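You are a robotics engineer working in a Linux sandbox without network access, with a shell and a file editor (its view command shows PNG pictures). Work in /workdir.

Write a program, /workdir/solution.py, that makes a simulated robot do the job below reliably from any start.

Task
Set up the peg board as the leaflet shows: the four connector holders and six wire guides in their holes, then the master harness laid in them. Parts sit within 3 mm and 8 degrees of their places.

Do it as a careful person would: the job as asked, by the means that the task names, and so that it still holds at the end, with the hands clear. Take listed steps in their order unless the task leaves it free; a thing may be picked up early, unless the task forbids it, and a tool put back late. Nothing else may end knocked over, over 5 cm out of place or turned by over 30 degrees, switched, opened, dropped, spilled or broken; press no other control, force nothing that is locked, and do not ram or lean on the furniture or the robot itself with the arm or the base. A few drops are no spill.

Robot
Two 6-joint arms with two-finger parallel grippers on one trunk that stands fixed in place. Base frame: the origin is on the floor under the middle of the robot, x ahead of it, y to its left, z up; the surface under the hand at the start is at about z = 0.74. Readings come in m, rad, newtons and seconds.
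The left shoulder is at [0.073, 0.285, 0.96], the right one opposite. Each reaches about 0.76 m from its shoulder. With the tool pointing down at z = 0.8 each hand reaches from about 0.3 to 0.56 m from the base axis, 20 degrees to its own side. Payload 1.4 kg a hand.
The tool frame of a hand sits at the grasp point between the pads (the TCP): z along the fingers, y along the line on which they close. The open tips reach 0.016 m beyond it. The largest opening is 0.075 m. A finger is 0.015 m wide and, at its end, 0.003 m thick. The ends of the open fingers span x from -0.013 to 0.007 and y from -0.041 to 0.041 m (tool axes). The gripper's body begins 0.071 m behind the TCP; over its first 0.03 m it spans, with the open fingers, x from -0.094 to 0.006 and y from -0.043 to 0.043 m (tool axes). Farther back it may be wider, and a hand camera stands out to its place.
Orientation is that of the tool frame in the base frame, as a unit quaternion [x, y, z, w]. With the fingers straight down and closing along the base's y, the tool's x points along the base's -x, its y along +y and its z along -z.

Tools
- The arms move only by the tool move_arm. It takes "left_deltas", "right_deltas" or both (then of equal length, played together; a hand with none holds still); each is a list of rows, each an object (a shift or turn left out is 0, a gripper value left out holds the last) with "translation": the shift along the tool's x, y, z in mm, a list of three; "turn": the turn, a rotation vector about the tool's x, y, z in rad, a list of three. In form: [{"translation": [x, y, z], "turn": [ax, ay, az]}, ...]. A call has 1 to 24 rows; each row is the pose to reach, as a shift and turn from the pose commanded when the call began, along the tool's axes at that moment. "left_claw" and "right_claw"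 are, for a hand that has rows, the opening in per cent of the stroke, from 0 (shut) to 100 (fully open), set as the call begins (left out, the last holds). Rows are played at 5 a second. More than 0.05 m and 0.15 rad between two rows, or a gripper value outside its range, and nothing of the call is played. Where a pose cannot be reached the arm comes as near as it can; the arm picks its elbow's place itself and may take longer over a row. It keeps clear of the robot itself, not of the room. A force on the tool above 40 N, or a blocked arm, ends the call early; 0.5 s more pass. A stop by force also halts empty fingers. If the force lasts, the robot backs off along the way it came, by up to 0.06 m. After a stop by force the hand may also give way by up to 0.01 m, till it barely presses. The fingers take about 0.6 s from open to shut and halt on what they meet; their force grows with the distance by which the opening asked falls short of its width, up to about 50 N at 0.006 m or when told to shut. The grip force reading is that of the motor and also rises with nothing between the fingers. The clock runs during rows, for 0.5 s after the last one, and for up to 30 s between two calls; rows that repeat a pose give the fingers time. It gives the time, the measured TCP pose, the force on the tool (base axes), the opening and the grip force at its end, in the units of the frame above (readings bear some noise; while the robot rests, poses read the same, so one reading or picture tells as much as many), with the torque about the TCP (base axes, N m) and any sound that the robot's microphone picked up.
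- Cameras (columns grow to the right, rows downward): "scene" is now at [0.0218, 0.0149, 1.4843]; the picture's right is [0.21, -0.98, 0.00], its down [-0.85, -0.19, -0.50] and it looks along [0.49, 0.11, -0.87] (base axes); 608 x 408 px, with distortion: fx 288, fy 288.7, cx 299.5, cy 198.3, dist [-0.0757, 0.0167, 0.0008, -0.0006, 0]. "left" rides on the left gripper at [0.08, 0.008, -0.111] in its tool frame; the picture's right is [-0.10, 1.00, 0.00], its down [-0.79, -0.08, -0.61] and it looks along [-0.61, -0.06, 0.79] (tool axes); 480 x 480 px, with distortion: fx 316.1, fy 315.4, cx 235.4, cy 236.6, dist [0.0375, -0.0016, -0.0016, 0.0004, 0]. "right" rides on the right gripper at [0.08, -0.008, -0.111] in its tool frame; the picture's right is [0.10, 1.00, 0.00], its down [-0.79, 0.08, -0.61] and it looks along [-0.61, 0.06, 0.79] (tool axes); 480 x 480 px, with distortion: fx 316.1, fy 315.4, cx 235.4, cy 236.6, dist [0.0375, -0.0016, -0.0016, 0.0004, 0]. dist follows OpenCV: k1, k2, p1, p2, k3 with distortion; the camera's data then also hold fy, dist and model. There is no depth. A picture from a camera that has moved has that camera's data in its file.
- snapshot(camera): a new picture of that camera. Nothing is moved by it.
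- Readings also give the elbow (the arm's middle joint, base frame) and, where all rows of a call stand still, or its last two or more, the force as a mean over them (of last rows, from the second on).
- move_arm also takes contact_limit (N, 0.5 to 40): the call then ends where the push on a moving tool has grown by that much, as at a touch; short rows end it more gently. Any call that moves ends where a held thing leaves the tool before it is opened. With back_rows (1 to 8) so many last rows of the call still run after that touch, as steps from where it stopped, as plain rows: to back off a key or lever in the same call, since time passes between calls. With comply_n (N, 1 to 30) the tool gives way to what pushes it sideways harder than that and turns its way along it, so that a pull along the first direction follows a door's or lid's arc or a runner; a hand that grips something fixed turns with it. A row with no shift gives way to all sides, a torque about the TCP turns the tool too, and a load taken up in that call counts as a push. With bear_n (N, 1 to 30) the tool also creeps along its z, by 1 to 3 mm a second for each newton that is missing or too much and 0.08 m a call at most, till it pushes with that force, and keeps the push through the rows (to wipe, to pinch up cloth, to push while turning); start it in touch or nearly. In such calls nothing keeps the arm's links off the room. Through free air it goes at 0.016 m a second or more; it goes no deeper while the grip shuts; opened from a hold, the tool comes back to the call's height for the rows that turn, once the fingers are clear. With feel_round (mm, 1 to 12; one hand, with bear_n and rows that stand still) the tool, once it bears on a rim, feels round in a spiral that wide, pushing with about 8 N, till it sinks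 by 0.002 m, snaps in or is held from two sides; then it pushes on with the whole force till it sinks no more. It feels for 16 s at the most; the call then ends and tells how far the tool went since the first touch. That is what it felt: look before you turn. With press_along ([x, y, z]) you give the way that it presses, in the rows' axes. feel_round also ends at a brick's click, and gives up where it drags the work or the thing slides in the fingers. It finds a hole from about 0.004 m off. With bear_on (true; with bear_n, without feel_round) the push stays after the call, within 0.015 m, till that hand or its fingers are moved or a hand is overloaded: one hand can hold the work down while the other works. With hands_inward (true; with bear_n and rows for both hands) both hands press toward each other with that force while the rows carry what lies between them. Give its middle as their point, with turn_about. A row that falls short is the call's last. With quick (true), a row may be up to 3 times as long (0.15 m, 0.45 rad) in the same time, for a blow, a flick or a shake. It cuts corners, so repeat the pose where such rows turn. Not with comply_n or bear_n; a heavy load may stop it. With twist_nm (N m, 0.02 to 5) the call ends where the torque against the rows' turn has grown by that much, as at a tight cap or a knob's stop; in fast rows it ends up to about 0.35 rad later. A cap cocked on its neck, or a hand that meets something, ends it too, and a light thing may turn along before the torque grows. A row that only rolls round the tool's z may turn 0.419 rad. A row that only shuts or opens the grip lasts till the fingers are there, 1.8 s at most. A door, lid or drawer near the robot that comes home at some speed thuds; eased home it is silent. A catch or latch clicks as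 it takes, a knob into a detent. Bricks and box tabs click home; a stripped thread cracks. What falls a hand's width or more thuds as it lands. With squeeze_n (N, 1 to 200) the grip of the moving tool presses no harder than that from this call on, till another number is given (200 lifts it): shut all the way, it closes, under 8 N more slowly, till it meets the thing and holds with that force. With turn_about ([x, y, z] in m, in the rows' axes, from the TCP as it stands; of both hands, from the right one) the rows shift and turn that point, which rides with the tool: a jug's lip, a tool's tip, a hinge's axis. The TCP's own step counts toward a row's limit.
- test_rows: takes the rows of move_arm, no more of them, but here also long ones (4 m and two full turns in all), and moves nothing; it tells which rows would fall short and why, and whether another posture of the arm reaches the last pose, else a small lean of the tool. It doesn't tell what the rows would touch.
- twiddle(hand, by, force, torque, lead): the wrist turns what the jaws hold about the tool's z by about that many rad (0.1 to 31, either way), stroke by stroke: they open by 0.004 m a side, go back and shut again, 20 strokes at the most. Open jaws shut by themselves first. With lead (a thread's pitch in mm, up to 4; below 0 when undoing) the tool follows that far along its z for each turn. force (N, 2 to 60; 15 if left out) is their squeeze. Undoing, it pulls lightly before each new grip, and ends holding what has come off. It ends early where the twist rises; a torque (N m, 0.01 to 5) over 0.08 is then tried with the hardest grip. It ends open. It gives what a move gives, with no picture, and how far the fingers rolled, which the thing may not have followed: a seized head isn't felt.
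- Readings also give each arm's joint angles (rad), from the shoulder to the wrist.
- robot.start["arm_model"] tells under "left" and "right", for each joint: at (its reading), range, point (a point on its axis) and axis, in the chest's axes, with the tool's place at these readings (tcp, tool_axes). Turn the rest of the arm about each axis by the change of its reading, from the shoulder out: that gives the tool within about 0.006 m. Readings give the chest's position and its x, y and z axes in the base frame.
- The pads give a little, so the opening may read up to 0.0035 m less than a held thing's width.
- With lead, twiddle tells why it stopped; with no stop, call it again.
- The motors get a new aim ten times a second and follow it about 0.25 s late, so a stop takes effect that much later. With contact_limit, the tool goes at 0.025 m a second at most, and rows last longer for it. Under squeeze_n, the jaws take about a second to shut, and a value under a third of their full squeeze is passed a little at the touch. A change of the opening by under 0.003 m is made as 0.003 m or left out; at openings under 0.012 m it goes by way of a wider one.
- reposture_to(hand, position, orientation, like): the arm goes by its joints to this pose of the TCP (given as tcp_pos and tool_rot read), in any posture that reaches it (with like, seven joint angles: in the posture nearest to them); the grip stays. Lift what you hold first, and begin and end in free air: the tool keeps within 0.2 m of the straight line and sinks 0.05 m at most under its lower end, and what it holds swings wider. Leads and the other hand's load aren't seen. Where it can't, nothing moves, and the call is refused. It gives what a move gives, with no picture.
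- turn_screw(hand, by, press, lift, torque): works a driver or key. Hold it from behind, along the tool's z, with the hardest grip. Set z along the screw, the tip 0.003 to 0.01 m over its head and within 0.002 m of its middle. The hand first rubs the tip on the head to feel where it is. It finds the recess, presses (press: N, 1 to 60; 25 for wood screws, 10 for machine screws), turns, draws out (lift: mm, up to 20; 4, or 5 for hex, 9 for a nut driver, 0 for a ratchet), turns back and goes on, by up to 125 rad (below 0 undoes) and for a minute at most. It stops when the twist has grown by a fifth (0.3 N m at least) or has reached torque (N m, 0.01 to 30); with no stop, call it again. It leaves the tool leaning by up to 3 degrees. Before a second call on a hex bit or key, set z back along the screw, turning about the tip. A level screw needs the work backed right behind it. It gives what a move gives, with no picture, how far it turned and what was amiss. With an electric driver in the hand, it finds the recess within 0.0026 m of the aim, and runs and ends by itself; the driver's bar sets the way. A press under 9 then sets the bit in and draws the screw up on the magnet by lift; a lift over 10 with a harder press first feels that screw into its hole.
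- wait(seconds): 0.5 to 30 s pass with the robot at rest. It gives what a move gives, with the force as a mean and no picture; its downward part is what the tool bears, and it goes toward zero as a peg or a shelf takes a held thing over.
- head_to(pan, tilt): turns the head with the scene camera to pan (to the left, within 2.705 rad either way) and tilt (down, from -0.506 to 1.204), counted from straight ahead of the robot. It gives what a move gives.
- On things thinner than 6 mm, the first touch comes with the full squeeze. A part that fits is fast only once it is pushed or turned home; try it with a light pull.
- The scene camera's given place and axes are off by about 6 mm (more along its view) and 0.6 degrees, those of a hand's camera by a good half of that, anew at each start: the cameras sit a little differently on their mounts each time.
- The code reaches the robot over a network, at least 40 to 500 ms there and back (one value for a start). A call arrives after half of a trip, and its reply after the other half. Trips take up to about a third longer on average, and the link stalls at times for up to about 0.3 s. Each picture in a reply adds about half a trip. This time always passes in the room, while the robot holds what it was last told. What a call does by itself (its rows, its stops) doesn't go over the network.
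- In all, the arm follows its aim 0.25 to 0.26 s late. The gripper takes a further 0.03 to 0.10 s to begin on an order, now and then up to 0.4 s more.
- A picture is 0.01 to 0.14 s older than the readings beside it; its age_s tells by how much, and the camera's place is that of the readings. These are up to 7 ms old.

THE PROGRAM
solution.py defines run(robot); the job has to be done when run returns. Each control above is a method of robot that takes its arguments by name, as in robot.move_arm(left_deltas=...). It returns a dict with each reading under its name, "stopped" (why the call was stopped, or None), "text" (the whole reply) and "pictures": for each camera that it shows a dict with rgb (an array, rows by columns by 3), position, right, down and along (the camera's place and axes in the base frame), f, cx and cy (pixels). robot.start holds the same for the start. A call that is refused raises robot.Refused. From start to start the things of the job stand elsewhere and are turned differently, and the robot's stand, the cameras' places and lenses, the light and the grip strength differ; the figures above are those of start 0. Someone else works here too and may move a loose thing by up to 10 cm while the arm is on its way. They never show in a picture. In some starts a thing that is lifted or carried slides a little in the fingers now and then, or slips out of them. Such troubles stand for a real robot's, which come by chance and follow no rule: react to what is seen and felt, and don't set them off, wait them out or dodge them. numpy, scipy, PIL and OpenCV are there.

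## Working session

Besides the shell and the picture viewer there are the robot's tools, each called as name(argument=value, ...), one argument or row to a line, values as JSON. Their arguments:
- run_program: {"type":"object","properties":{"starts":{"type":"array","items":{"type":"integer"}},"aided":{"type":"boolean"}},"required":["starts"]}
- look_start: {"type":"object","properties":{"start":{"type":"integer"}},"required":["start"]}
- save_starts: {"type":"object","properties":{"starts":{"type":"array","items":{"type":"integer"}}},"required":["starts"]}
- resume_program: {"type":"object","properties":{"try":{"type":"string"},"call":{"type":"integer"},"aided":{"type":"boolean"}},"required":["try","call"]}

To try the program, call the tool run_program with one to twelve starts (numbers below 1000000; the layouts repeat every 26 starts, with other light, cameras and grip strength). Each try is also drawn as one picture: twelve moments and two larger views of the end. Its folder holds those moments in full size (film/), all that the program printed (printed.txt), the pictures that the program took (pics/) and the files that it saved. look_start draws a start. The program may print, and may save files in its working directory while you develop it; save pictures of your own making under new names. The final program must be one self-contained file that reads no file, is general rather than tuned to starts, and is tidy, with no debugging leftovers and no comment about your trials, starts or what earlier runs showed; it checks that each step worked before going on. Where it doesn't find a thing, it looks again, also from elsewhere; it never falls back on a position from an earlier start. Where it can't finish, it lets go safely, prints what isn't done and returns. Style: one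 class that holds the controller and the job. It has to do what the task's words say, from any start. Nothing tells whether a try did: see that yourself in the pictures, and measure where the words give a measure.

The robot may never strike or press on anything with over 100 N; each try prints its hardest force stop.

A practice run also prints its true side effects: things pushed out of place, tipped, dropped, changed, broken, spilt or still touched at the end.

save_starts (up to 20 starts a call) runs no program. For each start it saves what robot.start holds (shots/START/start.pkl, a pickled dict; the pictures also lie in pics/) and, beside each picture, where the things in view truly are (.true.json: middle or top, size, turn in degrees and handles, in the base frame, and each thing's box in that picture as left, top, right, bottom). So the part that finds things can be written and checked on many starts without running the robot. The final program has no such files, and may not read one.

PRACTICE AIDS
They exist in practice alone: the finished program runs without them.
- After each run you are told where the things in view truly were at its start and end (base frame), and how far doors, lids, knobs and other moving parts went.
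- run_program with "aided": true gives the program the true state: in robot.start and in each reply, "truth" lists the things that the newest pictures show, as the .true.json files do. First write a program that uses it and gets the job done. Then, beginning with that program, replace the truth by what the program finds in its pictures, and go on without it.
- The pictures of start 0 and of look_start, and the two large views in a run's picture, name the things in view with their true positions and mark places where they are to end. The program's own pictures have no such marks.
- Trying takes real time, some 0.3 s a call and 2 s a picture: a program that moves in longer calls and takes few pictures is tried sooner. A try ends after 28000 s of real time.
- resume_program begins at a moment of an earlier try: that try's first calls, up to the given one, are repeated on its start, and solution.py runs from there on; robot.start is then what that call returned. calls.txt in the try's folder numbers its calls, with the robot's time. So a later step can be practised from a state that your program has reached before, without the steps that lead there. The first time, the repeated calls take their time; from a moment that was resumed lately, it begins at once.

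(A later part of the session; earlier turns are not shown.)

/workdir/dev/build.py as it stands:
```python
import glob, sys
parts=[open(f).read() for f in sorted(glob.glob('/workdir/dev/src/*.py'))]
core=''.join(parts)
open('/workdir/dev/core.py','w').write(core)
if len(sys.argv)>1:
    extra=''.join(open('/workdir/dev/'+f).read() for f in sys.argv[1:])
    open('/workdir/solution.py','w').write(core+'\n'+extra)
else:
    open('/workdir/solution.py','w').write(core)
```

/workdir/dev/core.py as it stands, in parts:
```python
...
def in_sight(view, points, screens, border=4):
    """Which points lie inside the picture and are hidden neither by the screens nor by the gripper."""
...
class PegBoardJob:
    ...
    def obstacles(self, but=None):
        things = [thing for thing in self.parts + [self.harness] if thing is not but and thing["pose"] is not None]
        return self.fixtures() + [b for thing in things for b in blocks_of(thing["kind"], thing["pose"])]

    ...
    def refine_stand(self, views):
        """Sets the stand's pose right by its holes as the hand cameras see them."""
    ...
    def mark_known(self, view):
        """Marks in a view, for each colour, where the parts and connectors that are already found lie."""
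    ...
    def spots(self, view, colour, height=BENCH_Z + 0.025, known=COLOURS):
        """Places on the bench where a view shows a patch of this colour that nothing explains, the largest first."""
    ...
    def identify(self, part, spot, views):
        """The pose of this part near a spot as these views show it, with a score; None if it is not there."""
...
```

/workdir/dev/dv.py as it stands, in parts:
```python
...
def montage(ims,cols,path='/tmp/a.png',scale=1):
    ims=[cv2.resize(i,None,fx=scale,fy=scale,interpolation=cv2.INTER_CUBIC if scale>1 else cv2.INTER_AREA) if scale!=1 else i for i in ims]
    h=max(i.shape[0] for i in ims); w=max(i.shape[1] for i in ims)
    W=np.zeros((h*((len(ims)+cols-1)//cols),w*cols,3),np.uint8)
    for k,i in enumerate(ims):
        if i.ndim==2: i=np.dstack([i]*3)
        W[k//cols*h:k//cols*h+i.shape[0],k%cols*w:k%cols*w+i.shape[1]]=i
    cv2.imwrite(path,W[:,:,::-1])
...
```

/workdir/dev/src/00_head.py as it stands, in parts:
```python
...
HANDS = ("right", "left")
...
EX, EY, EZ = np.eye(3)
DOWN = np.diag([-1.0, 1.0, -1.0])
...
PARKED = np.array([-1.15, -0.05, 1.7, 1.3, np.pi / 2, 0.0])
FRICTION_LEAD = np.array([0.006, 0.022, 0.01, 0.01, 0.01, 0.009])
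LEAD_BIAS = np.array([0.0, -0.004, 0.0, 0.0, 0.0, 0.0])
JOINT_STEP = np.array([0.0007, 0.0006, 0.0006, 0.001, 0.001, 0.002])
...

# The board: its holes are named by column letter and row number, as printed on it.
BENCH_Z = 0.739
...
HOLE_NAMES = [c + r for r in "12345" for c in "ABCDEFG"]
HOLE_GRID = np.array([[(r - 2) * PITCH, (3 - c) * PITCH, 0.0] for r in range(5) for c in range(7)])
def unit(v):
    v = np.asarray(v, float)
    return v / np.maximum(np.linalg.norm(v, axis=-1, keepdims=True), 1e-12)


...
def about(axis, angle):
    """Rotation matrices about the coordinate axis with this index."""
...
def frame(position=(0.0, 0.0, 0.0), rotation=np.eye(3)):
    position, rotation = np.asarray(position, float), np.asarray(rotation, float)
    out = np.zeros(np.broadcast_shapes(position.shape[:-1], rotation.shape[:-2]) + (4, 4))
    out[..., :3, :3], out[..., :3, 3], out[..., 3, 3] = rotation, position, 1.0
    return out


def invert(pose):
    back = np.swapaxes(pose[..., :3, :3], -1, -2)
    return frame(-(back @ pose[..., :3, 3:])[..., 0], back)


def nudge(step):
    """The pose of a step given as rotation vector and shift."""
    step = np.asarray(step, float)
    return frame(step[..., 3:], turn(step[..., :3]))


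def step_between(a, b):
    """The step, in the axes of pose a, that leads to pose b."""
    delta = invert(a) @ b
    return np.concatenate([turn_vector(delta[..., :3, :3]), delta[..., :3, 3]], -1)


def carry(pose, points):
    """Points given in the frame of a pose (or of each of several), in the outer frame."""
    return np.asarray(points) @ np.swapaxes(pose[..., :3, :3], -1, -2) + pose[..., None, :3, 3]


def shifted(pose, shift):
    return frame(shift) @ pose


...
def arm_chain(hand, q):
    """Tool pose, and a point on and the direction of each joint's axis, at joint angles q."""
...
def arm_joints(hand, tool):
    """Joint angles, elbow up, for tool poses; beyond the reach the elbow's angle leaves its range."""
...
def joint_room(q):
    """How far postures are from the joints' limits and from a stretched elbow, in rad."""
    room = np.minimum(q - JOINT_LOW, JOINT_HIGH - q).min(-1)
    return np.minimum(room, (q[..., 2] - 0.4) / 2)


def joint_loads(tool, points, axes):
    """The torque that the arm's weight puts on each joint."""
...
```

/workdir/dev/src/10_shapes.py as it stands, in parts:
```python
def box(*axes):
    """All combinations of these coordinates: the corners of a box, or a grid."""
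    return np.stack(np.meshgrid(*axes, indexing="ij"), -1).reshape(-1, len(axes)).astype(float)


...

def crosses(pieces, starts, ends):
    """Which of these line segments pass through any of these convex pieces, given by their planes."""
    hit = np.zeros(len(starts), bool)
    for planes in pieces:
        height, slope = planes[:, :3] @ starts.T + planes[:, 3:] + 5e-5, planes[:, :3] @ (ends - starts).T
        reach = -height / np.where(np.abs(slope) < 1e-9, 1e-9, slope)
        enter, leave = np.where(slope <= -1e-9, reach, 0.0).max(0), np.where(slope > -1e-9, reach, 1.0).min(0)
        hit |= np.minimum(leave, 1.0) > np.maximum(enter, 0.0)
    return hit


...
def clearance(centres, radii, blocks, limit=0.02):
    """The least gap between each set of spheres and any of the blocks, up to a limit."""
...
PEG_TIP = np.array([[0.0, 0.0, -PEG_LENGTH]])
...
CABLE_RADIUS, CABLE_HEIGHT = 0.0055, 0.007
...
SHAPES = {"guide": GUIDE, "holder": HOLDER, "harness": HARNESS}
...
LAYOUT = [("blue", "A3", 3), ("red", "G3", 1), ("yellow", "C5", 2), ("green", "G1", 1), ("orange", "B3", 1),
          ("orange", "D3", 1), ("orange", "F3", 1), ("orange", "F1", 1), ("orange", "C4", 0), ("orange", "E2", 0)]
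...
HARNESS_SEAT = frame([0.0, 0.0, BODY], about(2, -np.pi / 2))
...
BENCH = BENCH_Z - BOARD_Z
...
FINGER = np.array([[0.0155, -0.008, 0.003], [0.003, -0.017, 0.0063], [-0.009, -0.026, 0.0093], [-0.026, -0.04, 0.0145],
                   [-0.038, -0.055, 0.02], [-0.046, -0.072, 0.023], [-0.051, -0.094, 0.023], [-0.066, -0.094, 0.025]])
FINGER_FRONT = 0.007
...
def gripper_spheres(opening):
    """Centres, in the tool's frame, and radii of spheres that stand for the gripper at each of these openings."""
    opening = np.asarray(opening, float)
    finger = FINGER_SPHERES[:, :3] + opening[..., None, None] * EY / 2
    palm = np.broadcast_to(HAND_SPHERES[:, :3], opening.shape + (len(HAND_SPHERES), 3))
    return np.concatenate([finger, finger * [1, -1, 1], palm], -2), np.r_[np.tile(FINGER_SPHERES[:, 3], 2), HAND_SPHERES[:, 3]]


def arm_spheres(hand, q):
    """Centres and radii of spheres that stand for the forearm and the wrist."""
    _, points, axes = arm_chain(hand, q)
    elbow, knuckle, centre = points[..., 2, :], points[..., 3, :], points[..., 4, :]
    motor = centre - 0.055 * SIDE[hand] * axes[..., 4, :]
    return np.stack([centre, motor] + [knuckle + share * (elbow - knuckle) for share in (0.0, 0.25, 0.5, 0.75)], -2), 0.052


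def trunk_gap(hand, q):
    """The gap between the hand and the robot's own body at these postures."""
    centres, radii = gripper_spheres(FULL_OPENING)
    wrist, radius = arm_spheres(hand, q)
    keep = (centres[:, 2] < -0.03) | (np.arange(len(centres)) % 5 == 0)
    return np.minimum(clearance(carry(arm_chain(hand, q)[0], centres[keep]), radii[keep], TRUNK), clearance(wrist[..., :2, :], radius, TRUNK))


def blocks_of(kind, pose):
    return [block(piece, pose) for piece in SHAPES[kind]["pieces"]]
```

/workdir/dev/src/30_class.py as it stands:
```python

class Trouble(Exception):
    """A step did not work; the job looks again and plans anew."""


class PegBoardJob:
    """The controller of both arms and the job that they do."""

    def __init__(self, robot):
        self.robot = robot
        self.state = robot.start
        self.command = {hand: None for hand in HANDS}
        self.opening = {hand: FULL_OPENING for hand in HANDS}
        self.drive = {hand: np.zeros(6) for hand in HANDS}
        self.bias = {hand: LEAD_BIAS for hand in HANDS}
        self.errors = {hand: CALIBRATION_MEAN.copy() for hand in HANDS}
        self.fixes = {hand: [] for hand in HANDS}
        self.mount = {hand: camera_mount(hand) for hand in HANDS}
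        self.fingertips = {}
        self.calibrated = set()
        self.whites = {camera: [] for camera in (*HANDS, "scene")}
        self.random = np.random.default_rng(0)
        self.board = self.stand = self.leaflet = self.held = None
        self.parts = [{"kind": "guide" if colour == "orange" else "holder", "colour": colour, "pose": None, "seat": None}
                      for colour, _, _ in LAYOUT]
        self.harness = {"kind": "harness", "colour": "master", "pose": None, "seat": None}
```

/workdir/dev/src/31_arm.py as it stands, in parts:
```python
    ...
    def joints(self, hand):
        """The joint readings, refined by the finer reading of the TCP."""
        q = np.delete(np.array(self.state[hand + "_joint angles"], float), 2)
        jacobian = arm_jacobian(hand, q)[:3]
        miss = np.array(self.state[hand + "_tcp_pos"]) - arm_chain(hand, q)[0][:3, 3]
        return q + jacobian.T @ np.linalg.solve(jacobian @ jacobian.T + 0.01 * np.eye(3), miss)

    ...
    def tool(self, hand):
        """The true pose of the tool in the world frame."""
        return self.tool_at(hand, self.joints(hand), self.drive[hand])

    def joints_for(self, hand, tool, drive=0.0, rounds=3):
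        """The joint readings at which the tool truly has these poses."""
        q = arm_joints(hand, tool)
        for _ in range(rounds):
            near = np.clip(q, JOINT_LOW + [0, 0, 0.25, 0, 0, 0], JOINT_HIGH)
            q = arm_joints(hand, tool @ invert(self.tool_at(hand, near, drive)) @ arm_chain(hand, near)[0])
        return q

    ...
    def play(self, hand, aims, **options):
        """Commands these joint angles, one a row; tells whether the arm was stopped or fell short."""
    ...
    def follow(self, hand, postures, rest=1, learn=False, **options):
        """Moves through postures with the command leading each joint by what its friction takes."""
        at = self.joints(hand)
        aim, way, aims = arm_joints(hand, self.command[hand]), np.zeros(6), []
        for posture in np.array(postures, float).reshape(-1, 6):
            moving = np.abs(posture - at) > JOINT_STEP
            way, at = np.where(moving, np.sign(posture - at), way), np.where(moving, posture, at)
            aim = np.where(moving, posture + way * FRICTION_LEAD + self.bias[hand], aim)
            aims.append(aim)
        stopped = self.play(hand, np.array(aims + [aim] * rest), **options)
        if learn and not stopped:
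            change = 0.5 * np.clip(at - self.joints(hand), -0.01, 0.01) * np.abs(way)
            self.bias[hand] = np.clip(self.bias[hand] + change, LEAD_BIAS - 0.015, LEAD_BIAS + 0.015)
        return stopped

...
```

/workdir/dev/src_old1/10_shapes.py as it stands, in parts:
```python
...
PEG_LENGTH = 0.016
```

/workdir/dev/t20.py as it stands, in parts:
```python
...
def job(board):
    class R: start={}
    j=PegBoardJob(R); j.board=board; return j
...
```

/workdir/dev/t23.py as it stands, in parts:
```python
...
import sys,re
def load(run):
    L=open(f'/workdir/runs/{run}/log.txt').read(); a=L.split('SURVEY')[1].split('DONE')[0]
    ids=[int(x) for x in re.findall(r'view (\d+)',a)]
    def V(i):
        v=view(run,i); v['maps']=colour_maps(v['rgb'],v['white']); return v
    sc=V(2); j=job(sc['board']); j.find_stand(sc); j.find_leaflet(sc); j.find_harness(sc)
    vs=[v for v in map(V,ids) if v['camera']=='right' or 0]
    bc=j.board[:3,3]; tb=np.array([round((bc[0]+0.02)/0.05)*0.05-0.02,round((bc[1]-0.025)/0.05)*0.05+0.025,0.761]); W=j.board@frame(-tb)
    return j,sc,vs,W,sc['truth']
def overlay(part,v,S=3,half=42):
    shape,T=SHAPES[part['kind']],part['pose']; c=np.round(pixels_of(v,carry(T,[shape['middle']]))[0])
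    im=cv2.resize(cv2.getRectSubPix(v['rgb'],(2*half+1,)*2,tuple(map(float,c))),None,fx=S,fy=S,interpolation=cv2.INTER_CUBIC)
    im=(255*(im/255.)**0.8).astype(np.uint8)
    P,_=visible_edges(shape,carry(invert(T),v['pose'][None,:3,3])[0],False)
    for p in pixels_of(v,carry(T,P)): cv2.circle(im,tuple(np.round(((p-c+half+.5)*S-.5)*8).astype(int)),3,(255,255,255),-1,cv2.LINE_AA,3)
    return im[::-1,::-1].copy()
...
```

```bash
cd /workdir/dev; cat > src/25_grasps.py <<'EOF'


def grasp_table(kind, sites, depths, least):
    """All grasps at these sites: tool poses in the thing's frame, widths, and costs for weak holds.

    A site gives the axis on which the fingers close, a place between the pads, the width there and a cost.
    """
    pad = box(np.arange(-0.026, FINGER_FRONT, 0.002), (0.0,), np.arange(FINGER[0, 0] - 0.001, -0.02, -0.002))
    pad = pad[pad[:, 0] > np.interp(-pad[:, 2], -FINGER[:, 0], FINGER[:, 1])]
    flip, lean, depth = box((0.0, np.pi), np.radians(np.arange(0, 360, 7.5)), depths).T
    table = []
    for axis, place, width, cost in sites:
        poses = frame(place, about(2, (axis - 1) * np.pi / 2 + flip) @ DOWN @ about(1, lean)) @ frame((depth - FINGER[0, 0])[:, None] * EZ)
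        inner, outer = (np.array([inside(SHAPES[kind], carry(poses, pad + side * (width / 2 + reach) * EY)).sum(1) for side in (1, -1)])
                        for reach in (-0.0004, 0.0004))
        area = 4e-6 * inner.min(0)
        good = (area >= least) & (outer.max(0) == 0)
        table.append((poses[good], np.full(good.sum(), width), cost + np.maximum(1.15 - area[good] / (3.5 * least), 0) ** 2))
    return dict(zip(("pose", "width", "cost"), (np.concatenate(column) for column in zip(*table))))


GRASPS = {
    "guide": grasp_table("guide", [(1, (0, 0, z), 0.028, 0.0) for z in (0.008, 0.015, 0.023, 0.031)]
                         + [(0, (0, y, z), 0.016, 0.15) for y in (-0.007, 0, 0.007) for z in (0.006, 0.01)]
                         + [(0, (0, y, z), 0.01, 0.4) for y in (-0.0115, 0.0115) for z in (0.024, 0.031)]
                         + [(1, (0, y, 0.029), 0.005, 0.9) for y in (-0.0115, 0.0115)], (0.005, 0.011), 4e-5),
    "holder": grasp_table("holder", [(1, (x, 0, z), 0.034, 0.0) for x in (-0.011, -0.002, 0.007) for z in (0.007, 0.014, 0.021)]
                          + [(0, (-0.002, y, z), 0.036, 0.15) for y in (-0.01, 0, 0.01) for z in (0.006, 0.01)]
                          + [(0, (-0.002, y, 0.02), 0.036, 0.3) for y in (-0.013, 0.013)]
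                          + [(1, (0.003, y, 0.021), 0.004, 0.9) for y in (-0.015, 0.015)] + [(0, (-0.018, 0, 0.021), 0.004, 0.9)], (0.005, 0.011), 4e-5),
    "harness": grasp_table("harness", [(1, (x, 0, CABLE_HEIGHT), 2 * CABLE_RADIUS, 9 * abs(x - 0.017)) for x in (-0.076, -0.023, 0.02, 0.027, 0.076)],
                           (0.0015, 0.003, 0.0045), 1.6e-5)}

# The ways in which a part stays lying: how far it is tilted, and towards which of its sides, in quarter turns.
RESTS = {"guide": [(90, 0), (90, 1)], "harness": [(0, 0)],
         "holder": [(48.5, 0), (46.4, 1), (40, 2), (46.4, 3), (90, 0), (90, 1), (90, 2), (90, 3)]}


def lowest(kind, pose):
    return carry(pose, SHAPES[kind]["corners"])[..., 2].min(-1)


def way_out(tools):
    """The direction nearest to straight up in which the open fingers slide off what is between them."""
    closing = tools[..., :3, 1]
    return unit(EZ - closing[..., 2:] * closing)
EOF
python3 - <<'EOF'
p='/workdir/dev/src/10_shapes.py'; s=open(p).read()
s=s.replace('''def crosses(pieces''','''def inside(shape, points):
    return np.any([(points @ planes[:, :3].T + planes[:, 3]).max(-1) < 0 for planes in shape["planes"]], 0)


def crosses(pieces''',1)
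open(p,'w').write(s)
p='/workdir/dev/src/00_head.py'; s=open(p).read()
s=s.replace('FRICTION_LEAD = np.array([0.006, 0.022, 0.01, 0.01, 0.01, 0.009])\nLEAD_BIAS = np.array([0.0, -0.004, 0.0, 0.0, 0.0, 0.0])','FRICTION_LEAD = np.array([0.005, 0.0065, 0.0015, 0.0085, 0.0105, 0.01])\nLOAD_LEAD = np.array([0.0, 0.0018, 0.0023, 0.011, 0.007, 0.0])\nLEAD_BIAS = np.array([0.0, -0.002, -0.002, 0.0, 0.0, 0.0])')
s=s.replace('''# The board: its holes''','''# The gaps between an open finger and the thing, the wider one preferred; the height from which travel is free.
FINGER_GAPS = (0.007, 0.004)
FREE_HEIGHT = 0.822

# The board: its holes''',1)
open(p,'w').write(s)
p='/workdir/dev/src/31_arm.py'; s=open(p).read()
s=s.replace("            aim = np.where(moving, posture + way * FRICTION_LEAD + self.bias[hand], aim)\n","            friction = FRICTION_LEAD + LOAD_LEAD * np.abs(joint_loads(*arm_chain(hand, posture)))\n            aim = np.where(moving, posture + way * friction + self.bias[hand], aim)\n")
s+='''
    def glide(self, hand, goal, pace=0.008, learn=False):
        """Moves the tool along a straight line; gives the shift by which it misses the goal."""
        start = self.tool(hand)
        step = step_between(start, goal)
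        count = int(max(np.linalg.norm(step[3:]) / pace, np.linalg.norm(step[:3]) / 0.05)) + 2
        postures = self.joints_for(hand, start @ nudge(np.linspace(0, 1, count + 1)[1:, None] * step), self.drive[hand])
        if joint_room(postures).min() < -0.02:
            raise Trouble("the %s arm cannot reach there" % hand)
        if self.follow(hand, postures, learn=learn):
            raise Trouble("the %s arm was stopped" % hand)
        return self.tool(hand)[:3, 3] - goal[:3, 3]

    def settle(self, hand, goal, tolerance, pace=0.008, tries=3):
        """Glides to a pose in free air and takes up what the joints' friction leaves over."""
        for _ in range(tries):
            miss = self.glide(hand, goal, pace, learn=True)
            if np.linalg.norm(miss * [1, 1, 0.7]) < tolerance:
                break
        return miss

    def set_opening(self, hand, opening):
        self.opening[hand] = opening
        self.play(hand, [arm_joints(hand, self.command[hand])] * 4)

    def relax(self, hand):
        """Takes all push off the tool."""
        self.play(hand, [self.joints(hand) + self.bias[hand]] * 2)
'''
open(p,'w').write(s)
EOF
cat > src/34_plan.py <<'EOF'

    # ---------------------------------------------------------------- planning

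    def seat_pose(self, seat):
        _, hole, quarter = LAYOUT[seat]
        return self.board @ frame(HOLE_GRID[HOLE_NAMES.index(hole)], about(2, quarter * np.pi / 2))

    def goals(self, thing):
        """The poses in which a thing is where the leaflet wants it."""
        if thing is self.harness:
            return [self.board @ HARNESS_SEAT]
        taken = [part["seat"] for part in self.parts]
        return [self.seat_pose(seat) for seat, (colour, _, _) in enumerate(LAYOUT) if colour == thing["colour"] and seat not in taken]

    def spare_holes(self, thing):
        """Poses in holes that the leaflet leaves empty."""
        quarters = range({"guide": 2, "holder": 4, "harness": 0}[thing["kind"]])
        return [self.board @ frame(HOLE_GRID[HOLE_NAMES.index(hole)], about(2, quarter * np.pi / 2))
                for hole in ("G5", "E5", "D1", "B1", "A5") for quarter in quarters]

    def resting_places(self, thing):
        """Poses in which a thing can be laid down to be taken anew: parts on the board, the harness on the bench."""
        kind, poses = thing["kind"], []
        if kind == "harness":
            places, yaws = box((0.0, 0.06), (0.31, 0.36, 0.42), (BENCH,)), 12
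        else:
            places, yaws = np.array([[0.075, -0.075, 0.0], [-0.025, -0.125, 0.0], [-0.075, 0.075, 0.0]]), 8
        for place, (tilt, side), yaw in itertools.product(places, RESTS[kind], range(yaws)):
            rotation = about(2, 2 * np.pi * yaw / yaws) @ about(1, np.radians(tilt)) @ about(2, -side * np.pi / 2)
            anchor = rotation @ (PEG_TIP[0] if 0 < tilt < 90 else SHAPES[kind]["middle"])
            poses.append(self.board @ frame(place - [*anchor[:2], lowest(kind, frame(rotation=rotation))], rotation))
        return poses

    def vacant(self, thing, poses, blocks, gap=0.002):
        """Those of these poses at which the thing has room beside the other things and above it."""
        points = SHAPES[thing["kind"]]["edges"][::3, 0]
        points = carry(np.reshape(poses, (-1, 4, 4)), points)
        points[..., 2] = np.maximum(points[..., 2], points[..., 2].min(1, keepdims=True) + 0.004 + PEG_LENGTH * (thing is not self.harness))
        gaps = np.minimum(clearance(points, 0.0, blocks), clearance(points + 0.02 * EZ, 0.0, blocks))
        return [pose for pose, room in zip(poses, gaps) if room > gap]

    def grasp_costs(self, hand, kind, pose, grasps, blocks, wanted=True):
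        """What it costs to take, or let go of, a thing at this pose with each grasp, and the gap to open by."""
        tools, count = pose @ grasps["pose"], len(grasps["pose"])
        costs, gaps = np.full(count, np.inf), np.zeros(count)
        keep = np.flatnonzero(wanted & (tools[:, 2, 2] < -0.4) & (np.abs(tools[:, 2, 1]) < 0.6))
        keep = keep[joint_room(arm_joints(hand, tools[keep])) > -0.1]
        blocks = [b for b in blocks if clearance(pose[None, :3, 3], 0.0, [b], 1.0) < 0.45]
        near = blocks + blocks_of(kind, pose)

        def finger_room(gap, rise):
            centres, radii = gripper_spheres(grasps["width"][keep] + 2 * gap)
            return clearance(carry(shifted(tools[keep], rise * way_out(tools[keep])), centres), radii, near, 0.005)

        keep = keep[finger_room(FINGER_GAPS[-1], 0.0) > self.least_room] if len(keep) else keep
        if len(keep):
            low, high = (self.joints_for(hand, shifted(tools[keep], rise * EZ), rounds=1) for rise in (0.0, FREE_HEIGHT - lowest(kind, pose)))
            room = np.minimum(joint_room(low), joint_room(high) + 0.02)
            free = np.min([trunk_gap(hand, low), trunk_gap(hand, high), clearance(*arm_spheres(hand, low), blocks)], 0) > 0.007
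            keep, room = keep[free & (room > 0.05)], room[free & (room > 0.05)]
        if len(keep):
            rooms = np.array([np.min([finger_room(gap, rise) for rise in (0.0, 0.008, 0.02, 0.04)], 0) for gap in FINGER_GAPS])
            tight = np.where(rooms > self.least_room, ((0.005 - rooms) / 0.0035) ** 2, np.inf) + [[0.0], [0.35]]
            lean = np.arccos(-tools[keep, 2, 2].clip(-1, 1))
            costs[keep] = grasps["cost"][keep] + tight.min(0) + np.maximum(1.2 - room / 0.2, 0) ** 2 + 0.6 * lean ** 2
            gaps[keep] = np.array(FINGER_GAPS)[tight.argmin(0)]
        return costs, gaps

    def holds(self, thing, stops, blocks, wanted):
        """For each hand and grasp, the least cost of it at any of these stops, and the stop's number."""
        kind, result = thing["kind"], {}
        for hand in HANDS:
            costs = [cost + self.grasp_costs(hand, kind, pose, GRASPS[kind], blocks, wanted[hand])[0] for cost, pose in stops]
            costs = np.array(costs + [np.full(len(GRASPS[kind]["pose"]), np.inf)])
            result[hand] = costs.min(0), costs.argmin(0)
        return result

    def plan(self, thing, goals, most):
        """The cost and the first move, as hand, grasp and target, of the cheapest way to a goal in so many moves at most."""
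        blocks, anything = self.obstacles(thing), dict.fromkeys(HANDS, True)
        goals = self.vacant(thing, goals, blocks, -0.001 if thing is self.harness else 0.001) if goals else []
        hold, firsts, best = self.holds(thing, [(0.0, thing["pose"])], blocks, anything), None, (np.inf, None)
        held = {hand: np.isfinite(hold[hand][0]) for hand in HANDS}
        finish = self.holds(thing, [(0.0, goal) for goal in goals], blocks, anything if most > 1 else held)
        ending = {hand: np.isfinite(finish[hand][0]) for hand in HANDS}
        places = self.vacant(thing, self.spare_holes(thing) + self.resting_places(thing), blocks, 0.0035) if most > 1 else []
        for moves in range(1, most + 1):
            for hand in HANDS:
                total = hold[hand][0] + finish[hand][0]
                grasp = total.argmin()
                if total[grasp] < best[0]:
                    best = total[grasp], firsts[hold[hand][1][grasp]] if firsts else (hand, grasp, goals[finish[hand][1][grasp]])
            if moves == most or best[0] < 3.5 * moves or not any(grasps.any() for grasps in ending.values()):
                break
            if moves > 1:
                hold = self.holds(thing, stops[:25], blocks, anything)
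            held, reached = {hand: hold[hand][0] < hold[hand][0].min() + 3 for hand in HANDS}, []
            for pose in places:
                release = self.holds(thing, [(2.0, pose)], blocks, held)
                cost, hand, grasp = min((total.min(), hand, total.argmin()) for hand in HANDS for total in [hold[hand][0] + release[hand][0]])
                if np.isfinite(cost):
                    reached.append((cost, pose, firsts[hold[hand][1][grasp]] if firsts else (hand, grasp, pose)))
            if not reached:
                break
            reached.sort(key=lambda entry: entry[0])
            stops, firsts = [entry[:2] for entry in reached], [entry[2] for entry in reached]
            hold = self.holds(thing, stops, blocks, ending)
        return best
EOF
sed -i 's/        self.calibrated = set()/        self.calibrated = set()\n        self.least_room = 0.0008/' src/30_class.py
python3 build.py; cat > t24.py <<'EOF'
from t23 import *
def known(run):
    try: return pickle.load(open(f'/tmp/known_{run}.pkl','rb'))
    except FileNotFoundError: pass
    j,sc,vs,W,truth=load(run); j.refine_stand(vs)
    for part in j.parts:
        for v in vs+[sc]: j.mark_known(v)
        for sp in j.spots(sc,part['colour'])+[p for v in vs for p in j.spots(v,part['colour'])][:4]:
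            r=j.identify(part,sp,vs)
            if r and r['share']>0.5: part['pose']=r['pose']; break
    d={k:getattr(j,k) for k in('board','stand','leaflet','parts','harness')}; pickle.dump(d,open(f'/tmp/known_{run}.pkl','wb')); return d
def describe(j,p,T):
    L=invert(j.board)@T; return '(%.0f,%.0f t%.0f)'%(*L[:2,3]*1000,np.degrees(np.arccos(np.clip(L[2,2],-1,1))))
if __name__=='__main__':
  print({k:len(g['pose']) for k,g in GRASPS.items()})
  for run in sys.argv[1:]:
    j=job(None); j.__dict__.update(known(run)); print(run,j.board[:2,3])
    for p in j.parts+[j.harness]:
        if p['pose'] is None: print('none'); continue
        t=time.time(); c,m=j.plan(p,j.goals(p),3)
        if m is None: print(' ',p['colour'],describe(j,p,p['pose']),'NO PLAN %.1fs'%(time.time()-t)); continue
        G=GRASPS[p['kind']]; g=G['pose'][m[1]]
        print(' ',p['colour'],describe(j,p,p['pose']),'cost %.1f'%c,m[0],'w%.0f'%(1000*G['width'][m[1]]),'lean %.0f>%.0f'%tuple(np.degrees(np.arccos(-(T@g)[2,2].clip(-1,1))) for T in(p['pose'],m[2])),'to',describe(j,p,m[2]),'%.1fs'%(time.time()-t))
EOF
time python3 t24.py 014_start0 014_start1
```

```text
{'guide': 2524, 'holder': 3306, 'harness': 1080}
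014_start0 [ 0.3714 -0.0243]
  blue (40,-416 t90) cost 2.4 right w34 lean 22>19 to (-68,82 t48) 2.8s
  red (-26,-413 t90) cost 2.4 right w34 lean 23>28 to (-81,81 t40) 2.9s
  yellow (179,-309 t46) cost 3.1 right w36 lean 14>14 to (-68,82 t46) 2.0s
  green (-159,-181 t49) NO PLAN 0.1s
  orange (32,-210 t63) NO PLAN 2.4s
  orange (-89,-414 t0) cost 0.0 right w28 lean 0>0 to (0,0 t0) 0.6s
  orange (166,-85 t0) cost 0.6 right w16 lean 8>8 to (0,0 t0) 0.5s
  orange (236,-254 t0) cost 0.3 right w28 lean 30>30 to (0,100 t0) 0.6s
  orange (241,-309 t1) cost 0.3 right w28 lean 30>30 to (0,100 t0) 0.5s
  orange (174,-202 t0) cost 0.0 right w28 lean 0>0 to (0,0 t0) 0.6s
  master (14,403 t0) cost 2.7 left w11 lean 8>8 to (2,360 t0) 1.3s
014_start1 [ 0.3768 -0.1315]
  blue (-55,-430 t0) cost 2.0 right w34 lean 0>0 to (100,-50 t0) 4.5s
  red (174,-49 t0) cost 0.1 right w34 lean 15>15 to (0,-150 t0) 0.2s
  yellow (154,26 t46) cost 3.1 right w36 lean 14>14 to (-25,-115 t46) 2.1s
  green (-93,-193 t49) NO PLAN 0.1s
  orange (64,-197 t64) cost 0.4 right w28 lean 34>30 to (0,0 t0) 0.5s
  orange (-131,-438 t0) cost 0.0 right w28 lean 0>0 to (0,100 t0) 0.6s
  orange (-173,-69 t0) cost 0.0 right w28 lean 0>0 to (-0,-100 t0) 0.6s
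  orange (205,-206 t0) cost 0.1 right w28 lean 7>8 to (0,100 t0) 0.6s
  orange (192,-143 t0) cost 0.1 right w28 lean 15>15 to (0,100 t0) 0.6s
  orange (145,-202 t0) cost 0.0 right w28 lean 0>0 to (-0,-100 t0) 0.6s
  master (89,394 t0) cost 1.5 left w11 lean 22>22 to (0,0 t0) 0.1s
real	0m44.880s
user	0m48.772s
sys	0m1.096s
```

```bash
cd /workdir/dev; cat > t25.py <<'EOF'
from t24 import *
def why(j,p,hand='right',top=6,pose=None):
    kind=p['kind']; G=GRASPS[kind]; pose=p['pose'] if pose is None else pose; tools=pose@G['pose']; blocks=j.obstacles(p)
    k=np.flatnonzero((tools[:,2,2]<-0.3)&(np.abs(tools[:,2,1])<0.85)); tools=tools[k]
    low,high=(j.joints_for(hand,shifted(tools,r*EZ),rounds=1) for r in(0,FREE_HEIGHT-lowest(kind,pose)))
    jr=np.minimum(joint_room(low),joint_room(high)+.02); tg=np.minimum(trunk_gap(hand,low),trunk_gap(hand,high))
    c,r=gripper_spheres(G['width'][k]+0.008); fr=np.min([clearance(carry(shifted(tools,x*way_out(tools)),c),r,blocks+blocks_of(kind,pose),0.005) for x in(0,.008,.02,.04)],0)
    ok=[jr>0.05,tg>0.007,fr>0.0008]; print('n',len(k),'joint',ok[0].sum(),'trunk',ok[1].sum(),'finger',ok[2].sum(),'j&t',(ok[0]&ok[1]).sum(),'j&f',(ok[0]&ok[2]).sum(),'all',np.all(ok,0).sum())
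    sc=np.minimum(np.minimum((jr-0.05)*0.03,tg-0.007),fr-0.0008)
    for i in np.argsort(-sc)[:top]: print('   w%.0f jr %.2f trunk %.1f finger %.1f lean %.0f z %s y %s tip %s'%(G['width'][k[i]]*1000,jr[i],tg[i]*1000,fr[i]*1000,np.degrees(np.arccos(-tools[i,2,2])),tools[i,:3,2].round(2),tools[i,:3,1].round(2),(carry(G['pose'][k[i]],[[0,0,0.0155]])[0]*1000).round(0)),low[i].round(2))
if __name__=='__main__':
  ims=[]
  for run,i in(('014_start0',3),('014_start0',4),('014_start1',3)):
    j=job(None); j.__dict__.update(known(run)); p=j.parts[i]; print(run,p['colour'],'axis',p['pose'][:3,2].round(2),'x',p['pose'][:3,0].round(2)); why(j,p,top=4)
    _,sc,vs,W,tr=load(run); c=p['pose'][None,:3,3]; vs=sorted([v for v in vs if in_sight(v,c,[],30)[0]],key=lambda v:np.linalg.norm(v['pose'][:3,3]-c))
    ims+=[overlay(p,v,2,90) for v in vs[:4]]
  montage(ims,4)
EOF
python3 t25.py
```

```text
014_start0 green axis [-0.73 -0.2   0.65] x [-0.63 -0.17 -0.76]
n 1296 joint 376 trunk 203 finger 460 j&t 95 j&f 121 all 36
   w34 jr 0.29 trunk 20.0 finger 3.1 lean 33 z [-0.53 -0.14 -0.84] y [-0.26  0.96  0.  ] tip [-6. -0. 20.] [0.44 0.7  2.04 0.98 1.48 0.14]
   w34 jr 0.39 trunk 20.0 finger 3.1 lean 26 z [-0.42 -0.11 -0.9 ] y [-0.26  0.96  0.  ] tip [-6. -0. 20.] [0.45 0.57 2.16 0.86 1.49 0.16]
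   w34 jr 0.40 trunk 20.0 finger 3.1 lean 26 z [-0.42 -0.11 -0.9 ] y [-0.26  0.96  0.  ] tip [-6. -0. 13.] [0.44 0.6  2.13 0.86 1.49 0.16]
   w34 jr 0.41 trunk 20.0 finger 3.1 lean 26 z [-0.42 -0.11 -0.9 ] y [-0.26  0.96  0.  ] tip [-6. -0.  6.] [0.44 0.62 2.11 0.85 1.49 0.16]
014_start0 orange axis [0.26 0.85 0.46] x [-0.01  0.48 -0.88]
n 432 joint 270 trunk 432 finger 38 j&t 270 j&f 26 all 26
   w28 jr 0.67 trunk 20.0 finger 3.2 lean 21 z [-0.04  0.36 -0.93] y [-0.97  0.23  0.13] tip [5. 0. 7.] [ 0.13  0.62  1.9   0.6   1.2  -1.18]
   w28 jr 0.73 trunk 20.0 finger 3.2 lean 29 z [-0.01  0.48 -0.88] y [-0.97  0.23  0.13] tip [5. 0. 8.] [ 0.07  0.61  1.95  0.54  1.07 -1.23]
   w28 jr 0.22 trunk 20.0 finger 3.2 lean 9 z [-0.1   0.12 -0.99] y [ 0.97 -0.23 -0.13] tip [ 5. -0. 13.] [0.04 0.63 1.92 0.69 1.45 1.84]
   w28 jr 0.27 trunk 20.0 finger 3.2 lean 15 z [-0.07  0.24 -0.97] y [ 0.97 -0.23 -0.13] tip [ 5. -0. 14.] [-0.02  0.63  1.96  0.62  1.33  1.79]
014_start1 green axis [-0.1  -0.74  0.66] x [-0.1  -0.65 -0.75]
n 1296 joint 754 trunk 1018 finger 261 j&t 627 j&f 233 all 233
   w34 jr 0.64 trunk 20.0 finger 3.2 lean 26 z [ 0.06  0.44 -0.9 ] y [ 0.99 -0.14 -0.  ] tip [-9.  0. 16.] [-0.62  0.45  2.36  0.56  1.17  1.05]
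   w34 jr 0.53 trunk 20.0 finger 3.2 lean 11 z [ 0.02  0.19 -0.98] y [-0.99  0.14  0.  ] tip [-8. -0. 17.] [-0.11  0.16  2.51  0.47  1.38 -1.53]
   w34 jr 0.64 trunk 20.0 finger 3.2 lean 19 z [ 0.04  0.32 -0.95] y [ 0.99 -0.14 -0.  ] tip [-8.  0. 17.] [-0.55  0.36  2.41  0.51  1.28  1.14]
   w34 jr 0.42 trunk 20.0 finger 3.1 lean 19 z [ 0.04  0.32 -0.95] y [-0.99  0.14  0.  ] tip [-8. -0. 17.] [-0.21  0.17  2.5   0.5   1.25 -1.64]
```

View /tmp/a.png

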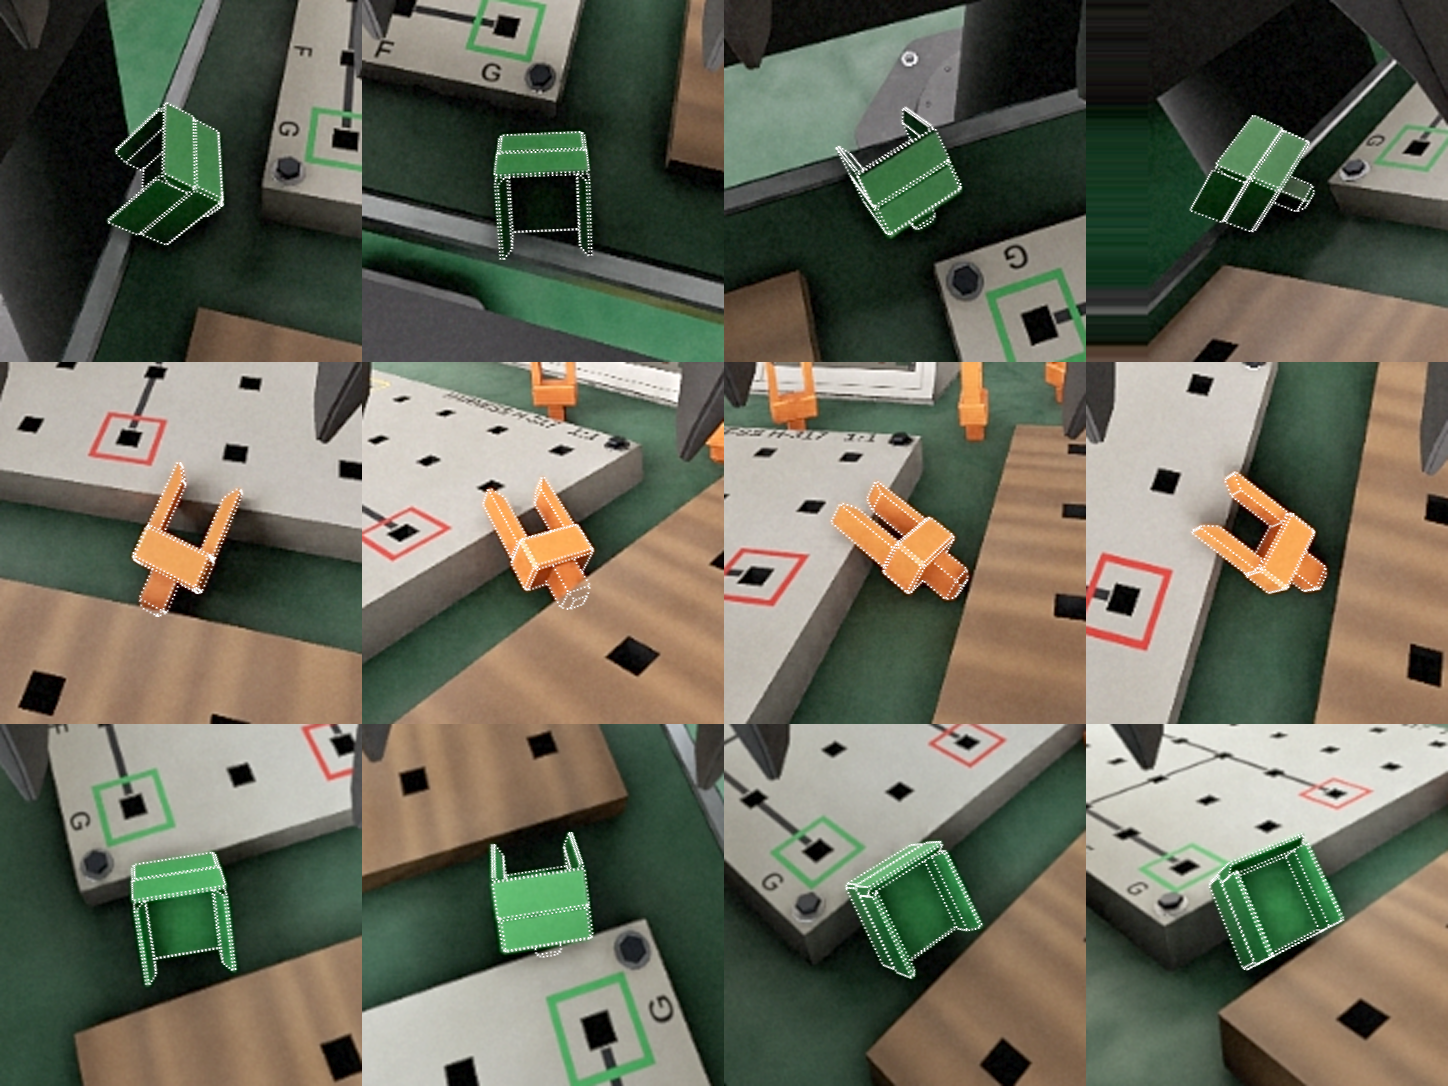

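```bash
cd /workdir/dev; python3 - <<'EOF'
p='/workdir/dev/src/25_grasps.py'; s=open(p).read()
s=s.replace('''[(1, (0, 0, z), 0.028, 0.0) for z in (0.008, 0.015, 0.023, 0.031)]
''','''[(1, (x, 0, z), 0.028, 0.0) for x in (-0.004, 0, 0.004) for z in (0.008, 0.015, 0.023, 0.031)]
''')
open(p,'w').write(s)
p='/workdir/dev/src/34_plan.py'; s=open(p).read()
s=s.replace("+ 0.004 + PEG_LENGTH * (thing is not self.harness))","+ (0.004 if thing is self.harness else PEG_LENGTH + 0.008))")
open(p,'w').write(s)
EOF
python3 build.py; sed -i "s/^def load(run):/def load(run):\n    pass/" t23.py; sed -i "s/a=L.split('SURVEY')\[1\].split('DONE')\[0\]/a=L.split('SURVEY')[1].split('DONE')[0]/" t23.py; time python3 t24.py 014_start0 014_start1 014_start2 014_start3 014_start4 014_start5 | grep -v "t[01]) cost [01]"
```

```text
{'guide': 4060, 'holder': 3306, 'harness': 1080}
014_start0 [ 0.3714 -0.0243]
  blue (40,-416 t90) cost 2.4 right w34 lean 22>19 to (-68,82 t48) 2.7s
  red (-26,-413 t90) cost 2.4 right w34 lean 23>28 to (-81,81 t40) 2.8s
  yellow (179,-309 t46) cost 3.1 right w36 lean 14>14 to (-68,82 t46) 2.0s
  green (-159,-181 t49) cost 2.3 right w34 lean 11>12 to (68,-68 t48) 2.0s
  orange (32,-210 t63) cost 1.1 right w28 lean 12>53 to (0,-100 t0) 0.8s
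  master (14,403 t0) cost 2.7 left w11 lean 8>8 to (2,360 t0) 1.2s
014_start1 [ 0.3768 -0.1315]
  blue (-55,-430 t0) cost 2.0 right w34 lean 0>0 to (100,-50 t0) 4.1s
  yellow (154,26 t46) cost 3.1 right w36 lean 14>14 to (-25,-115 t46) 1.9s
  green (-93,-193 t49) cost 0.2 right w34 lean 26>23 to (-100,-150 t0) 0.1s
  orange (64,-197 t64) cost 0.4 right w28 lean 34>30 to (0,0 t0) 0.7s
014_start2 [ 0.4335 -0.0776]
  blue (-32,-406 t90) cost 2.4 right w34 lean 15>27 to (-68,82 t48) 2.2s
  red (187,-311 t2) cost 0.2 right w34 lean 24>22 to (0,-150 t0) 0.1s
none
  orange (-7,-475 t89) NO PLAN 1.0s
014_start3 [ 0.4274 -0.1728]
  blue (103,-197 t48) cost 2.2 right w34 lean 3>4 to (-68,82 t48) 3.4s
  red (272,-292 t1) cost 3.8 right w36 lean 52>53 to (0,-150 t0) 1.7s
  yellow (192,-35 t74) cost 2.3 right w34 lean 21>13 to (75,-66 t40) 2.0s
  green (-166,-34 t48) cost 2.2 right w34 lean 4>4 to (75,-85 t48) 2.1s
  master (54,392 t0) cost 4.3 left w11 lean 8>8 to (-1,361 t0) 1.6s
014_start4 [ 0.3826 -0.0215]
  blue (-78,-198 t48) cost 2.2 right w34 lean 3>4 to (68,-68 t48) 4.0s
  yellow (128,-404 t46) cost 1.7 right w36 lean 1>45 to (100,50 t0) 0.1s
014_start5 [ 0.4314 -0.174 ]
  blue (193,-184 t1) cost 3.3 right w36 lean 30>16 to (75,-85 t46) 1.8s
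  red (111,-492 t0) cost 2.1 right w34 lean 45>45 to (-0,-150 t0) 0.1s
  green (243,-256 t1) cost 2.8 right w36 lean 44>45 to (-100,-150 t0) 0.1s
  orange (266,-307 t1) cost 2.3 right w10 lean 52>53 to (0,100 t0) 0.8s
  master (-25,405 t0) cost 2.5 right w11 lean 38>38 to (0,0 t0) 0.1s
real	1m41.808s
user	1m48.945s
sys	0m1.946s
```

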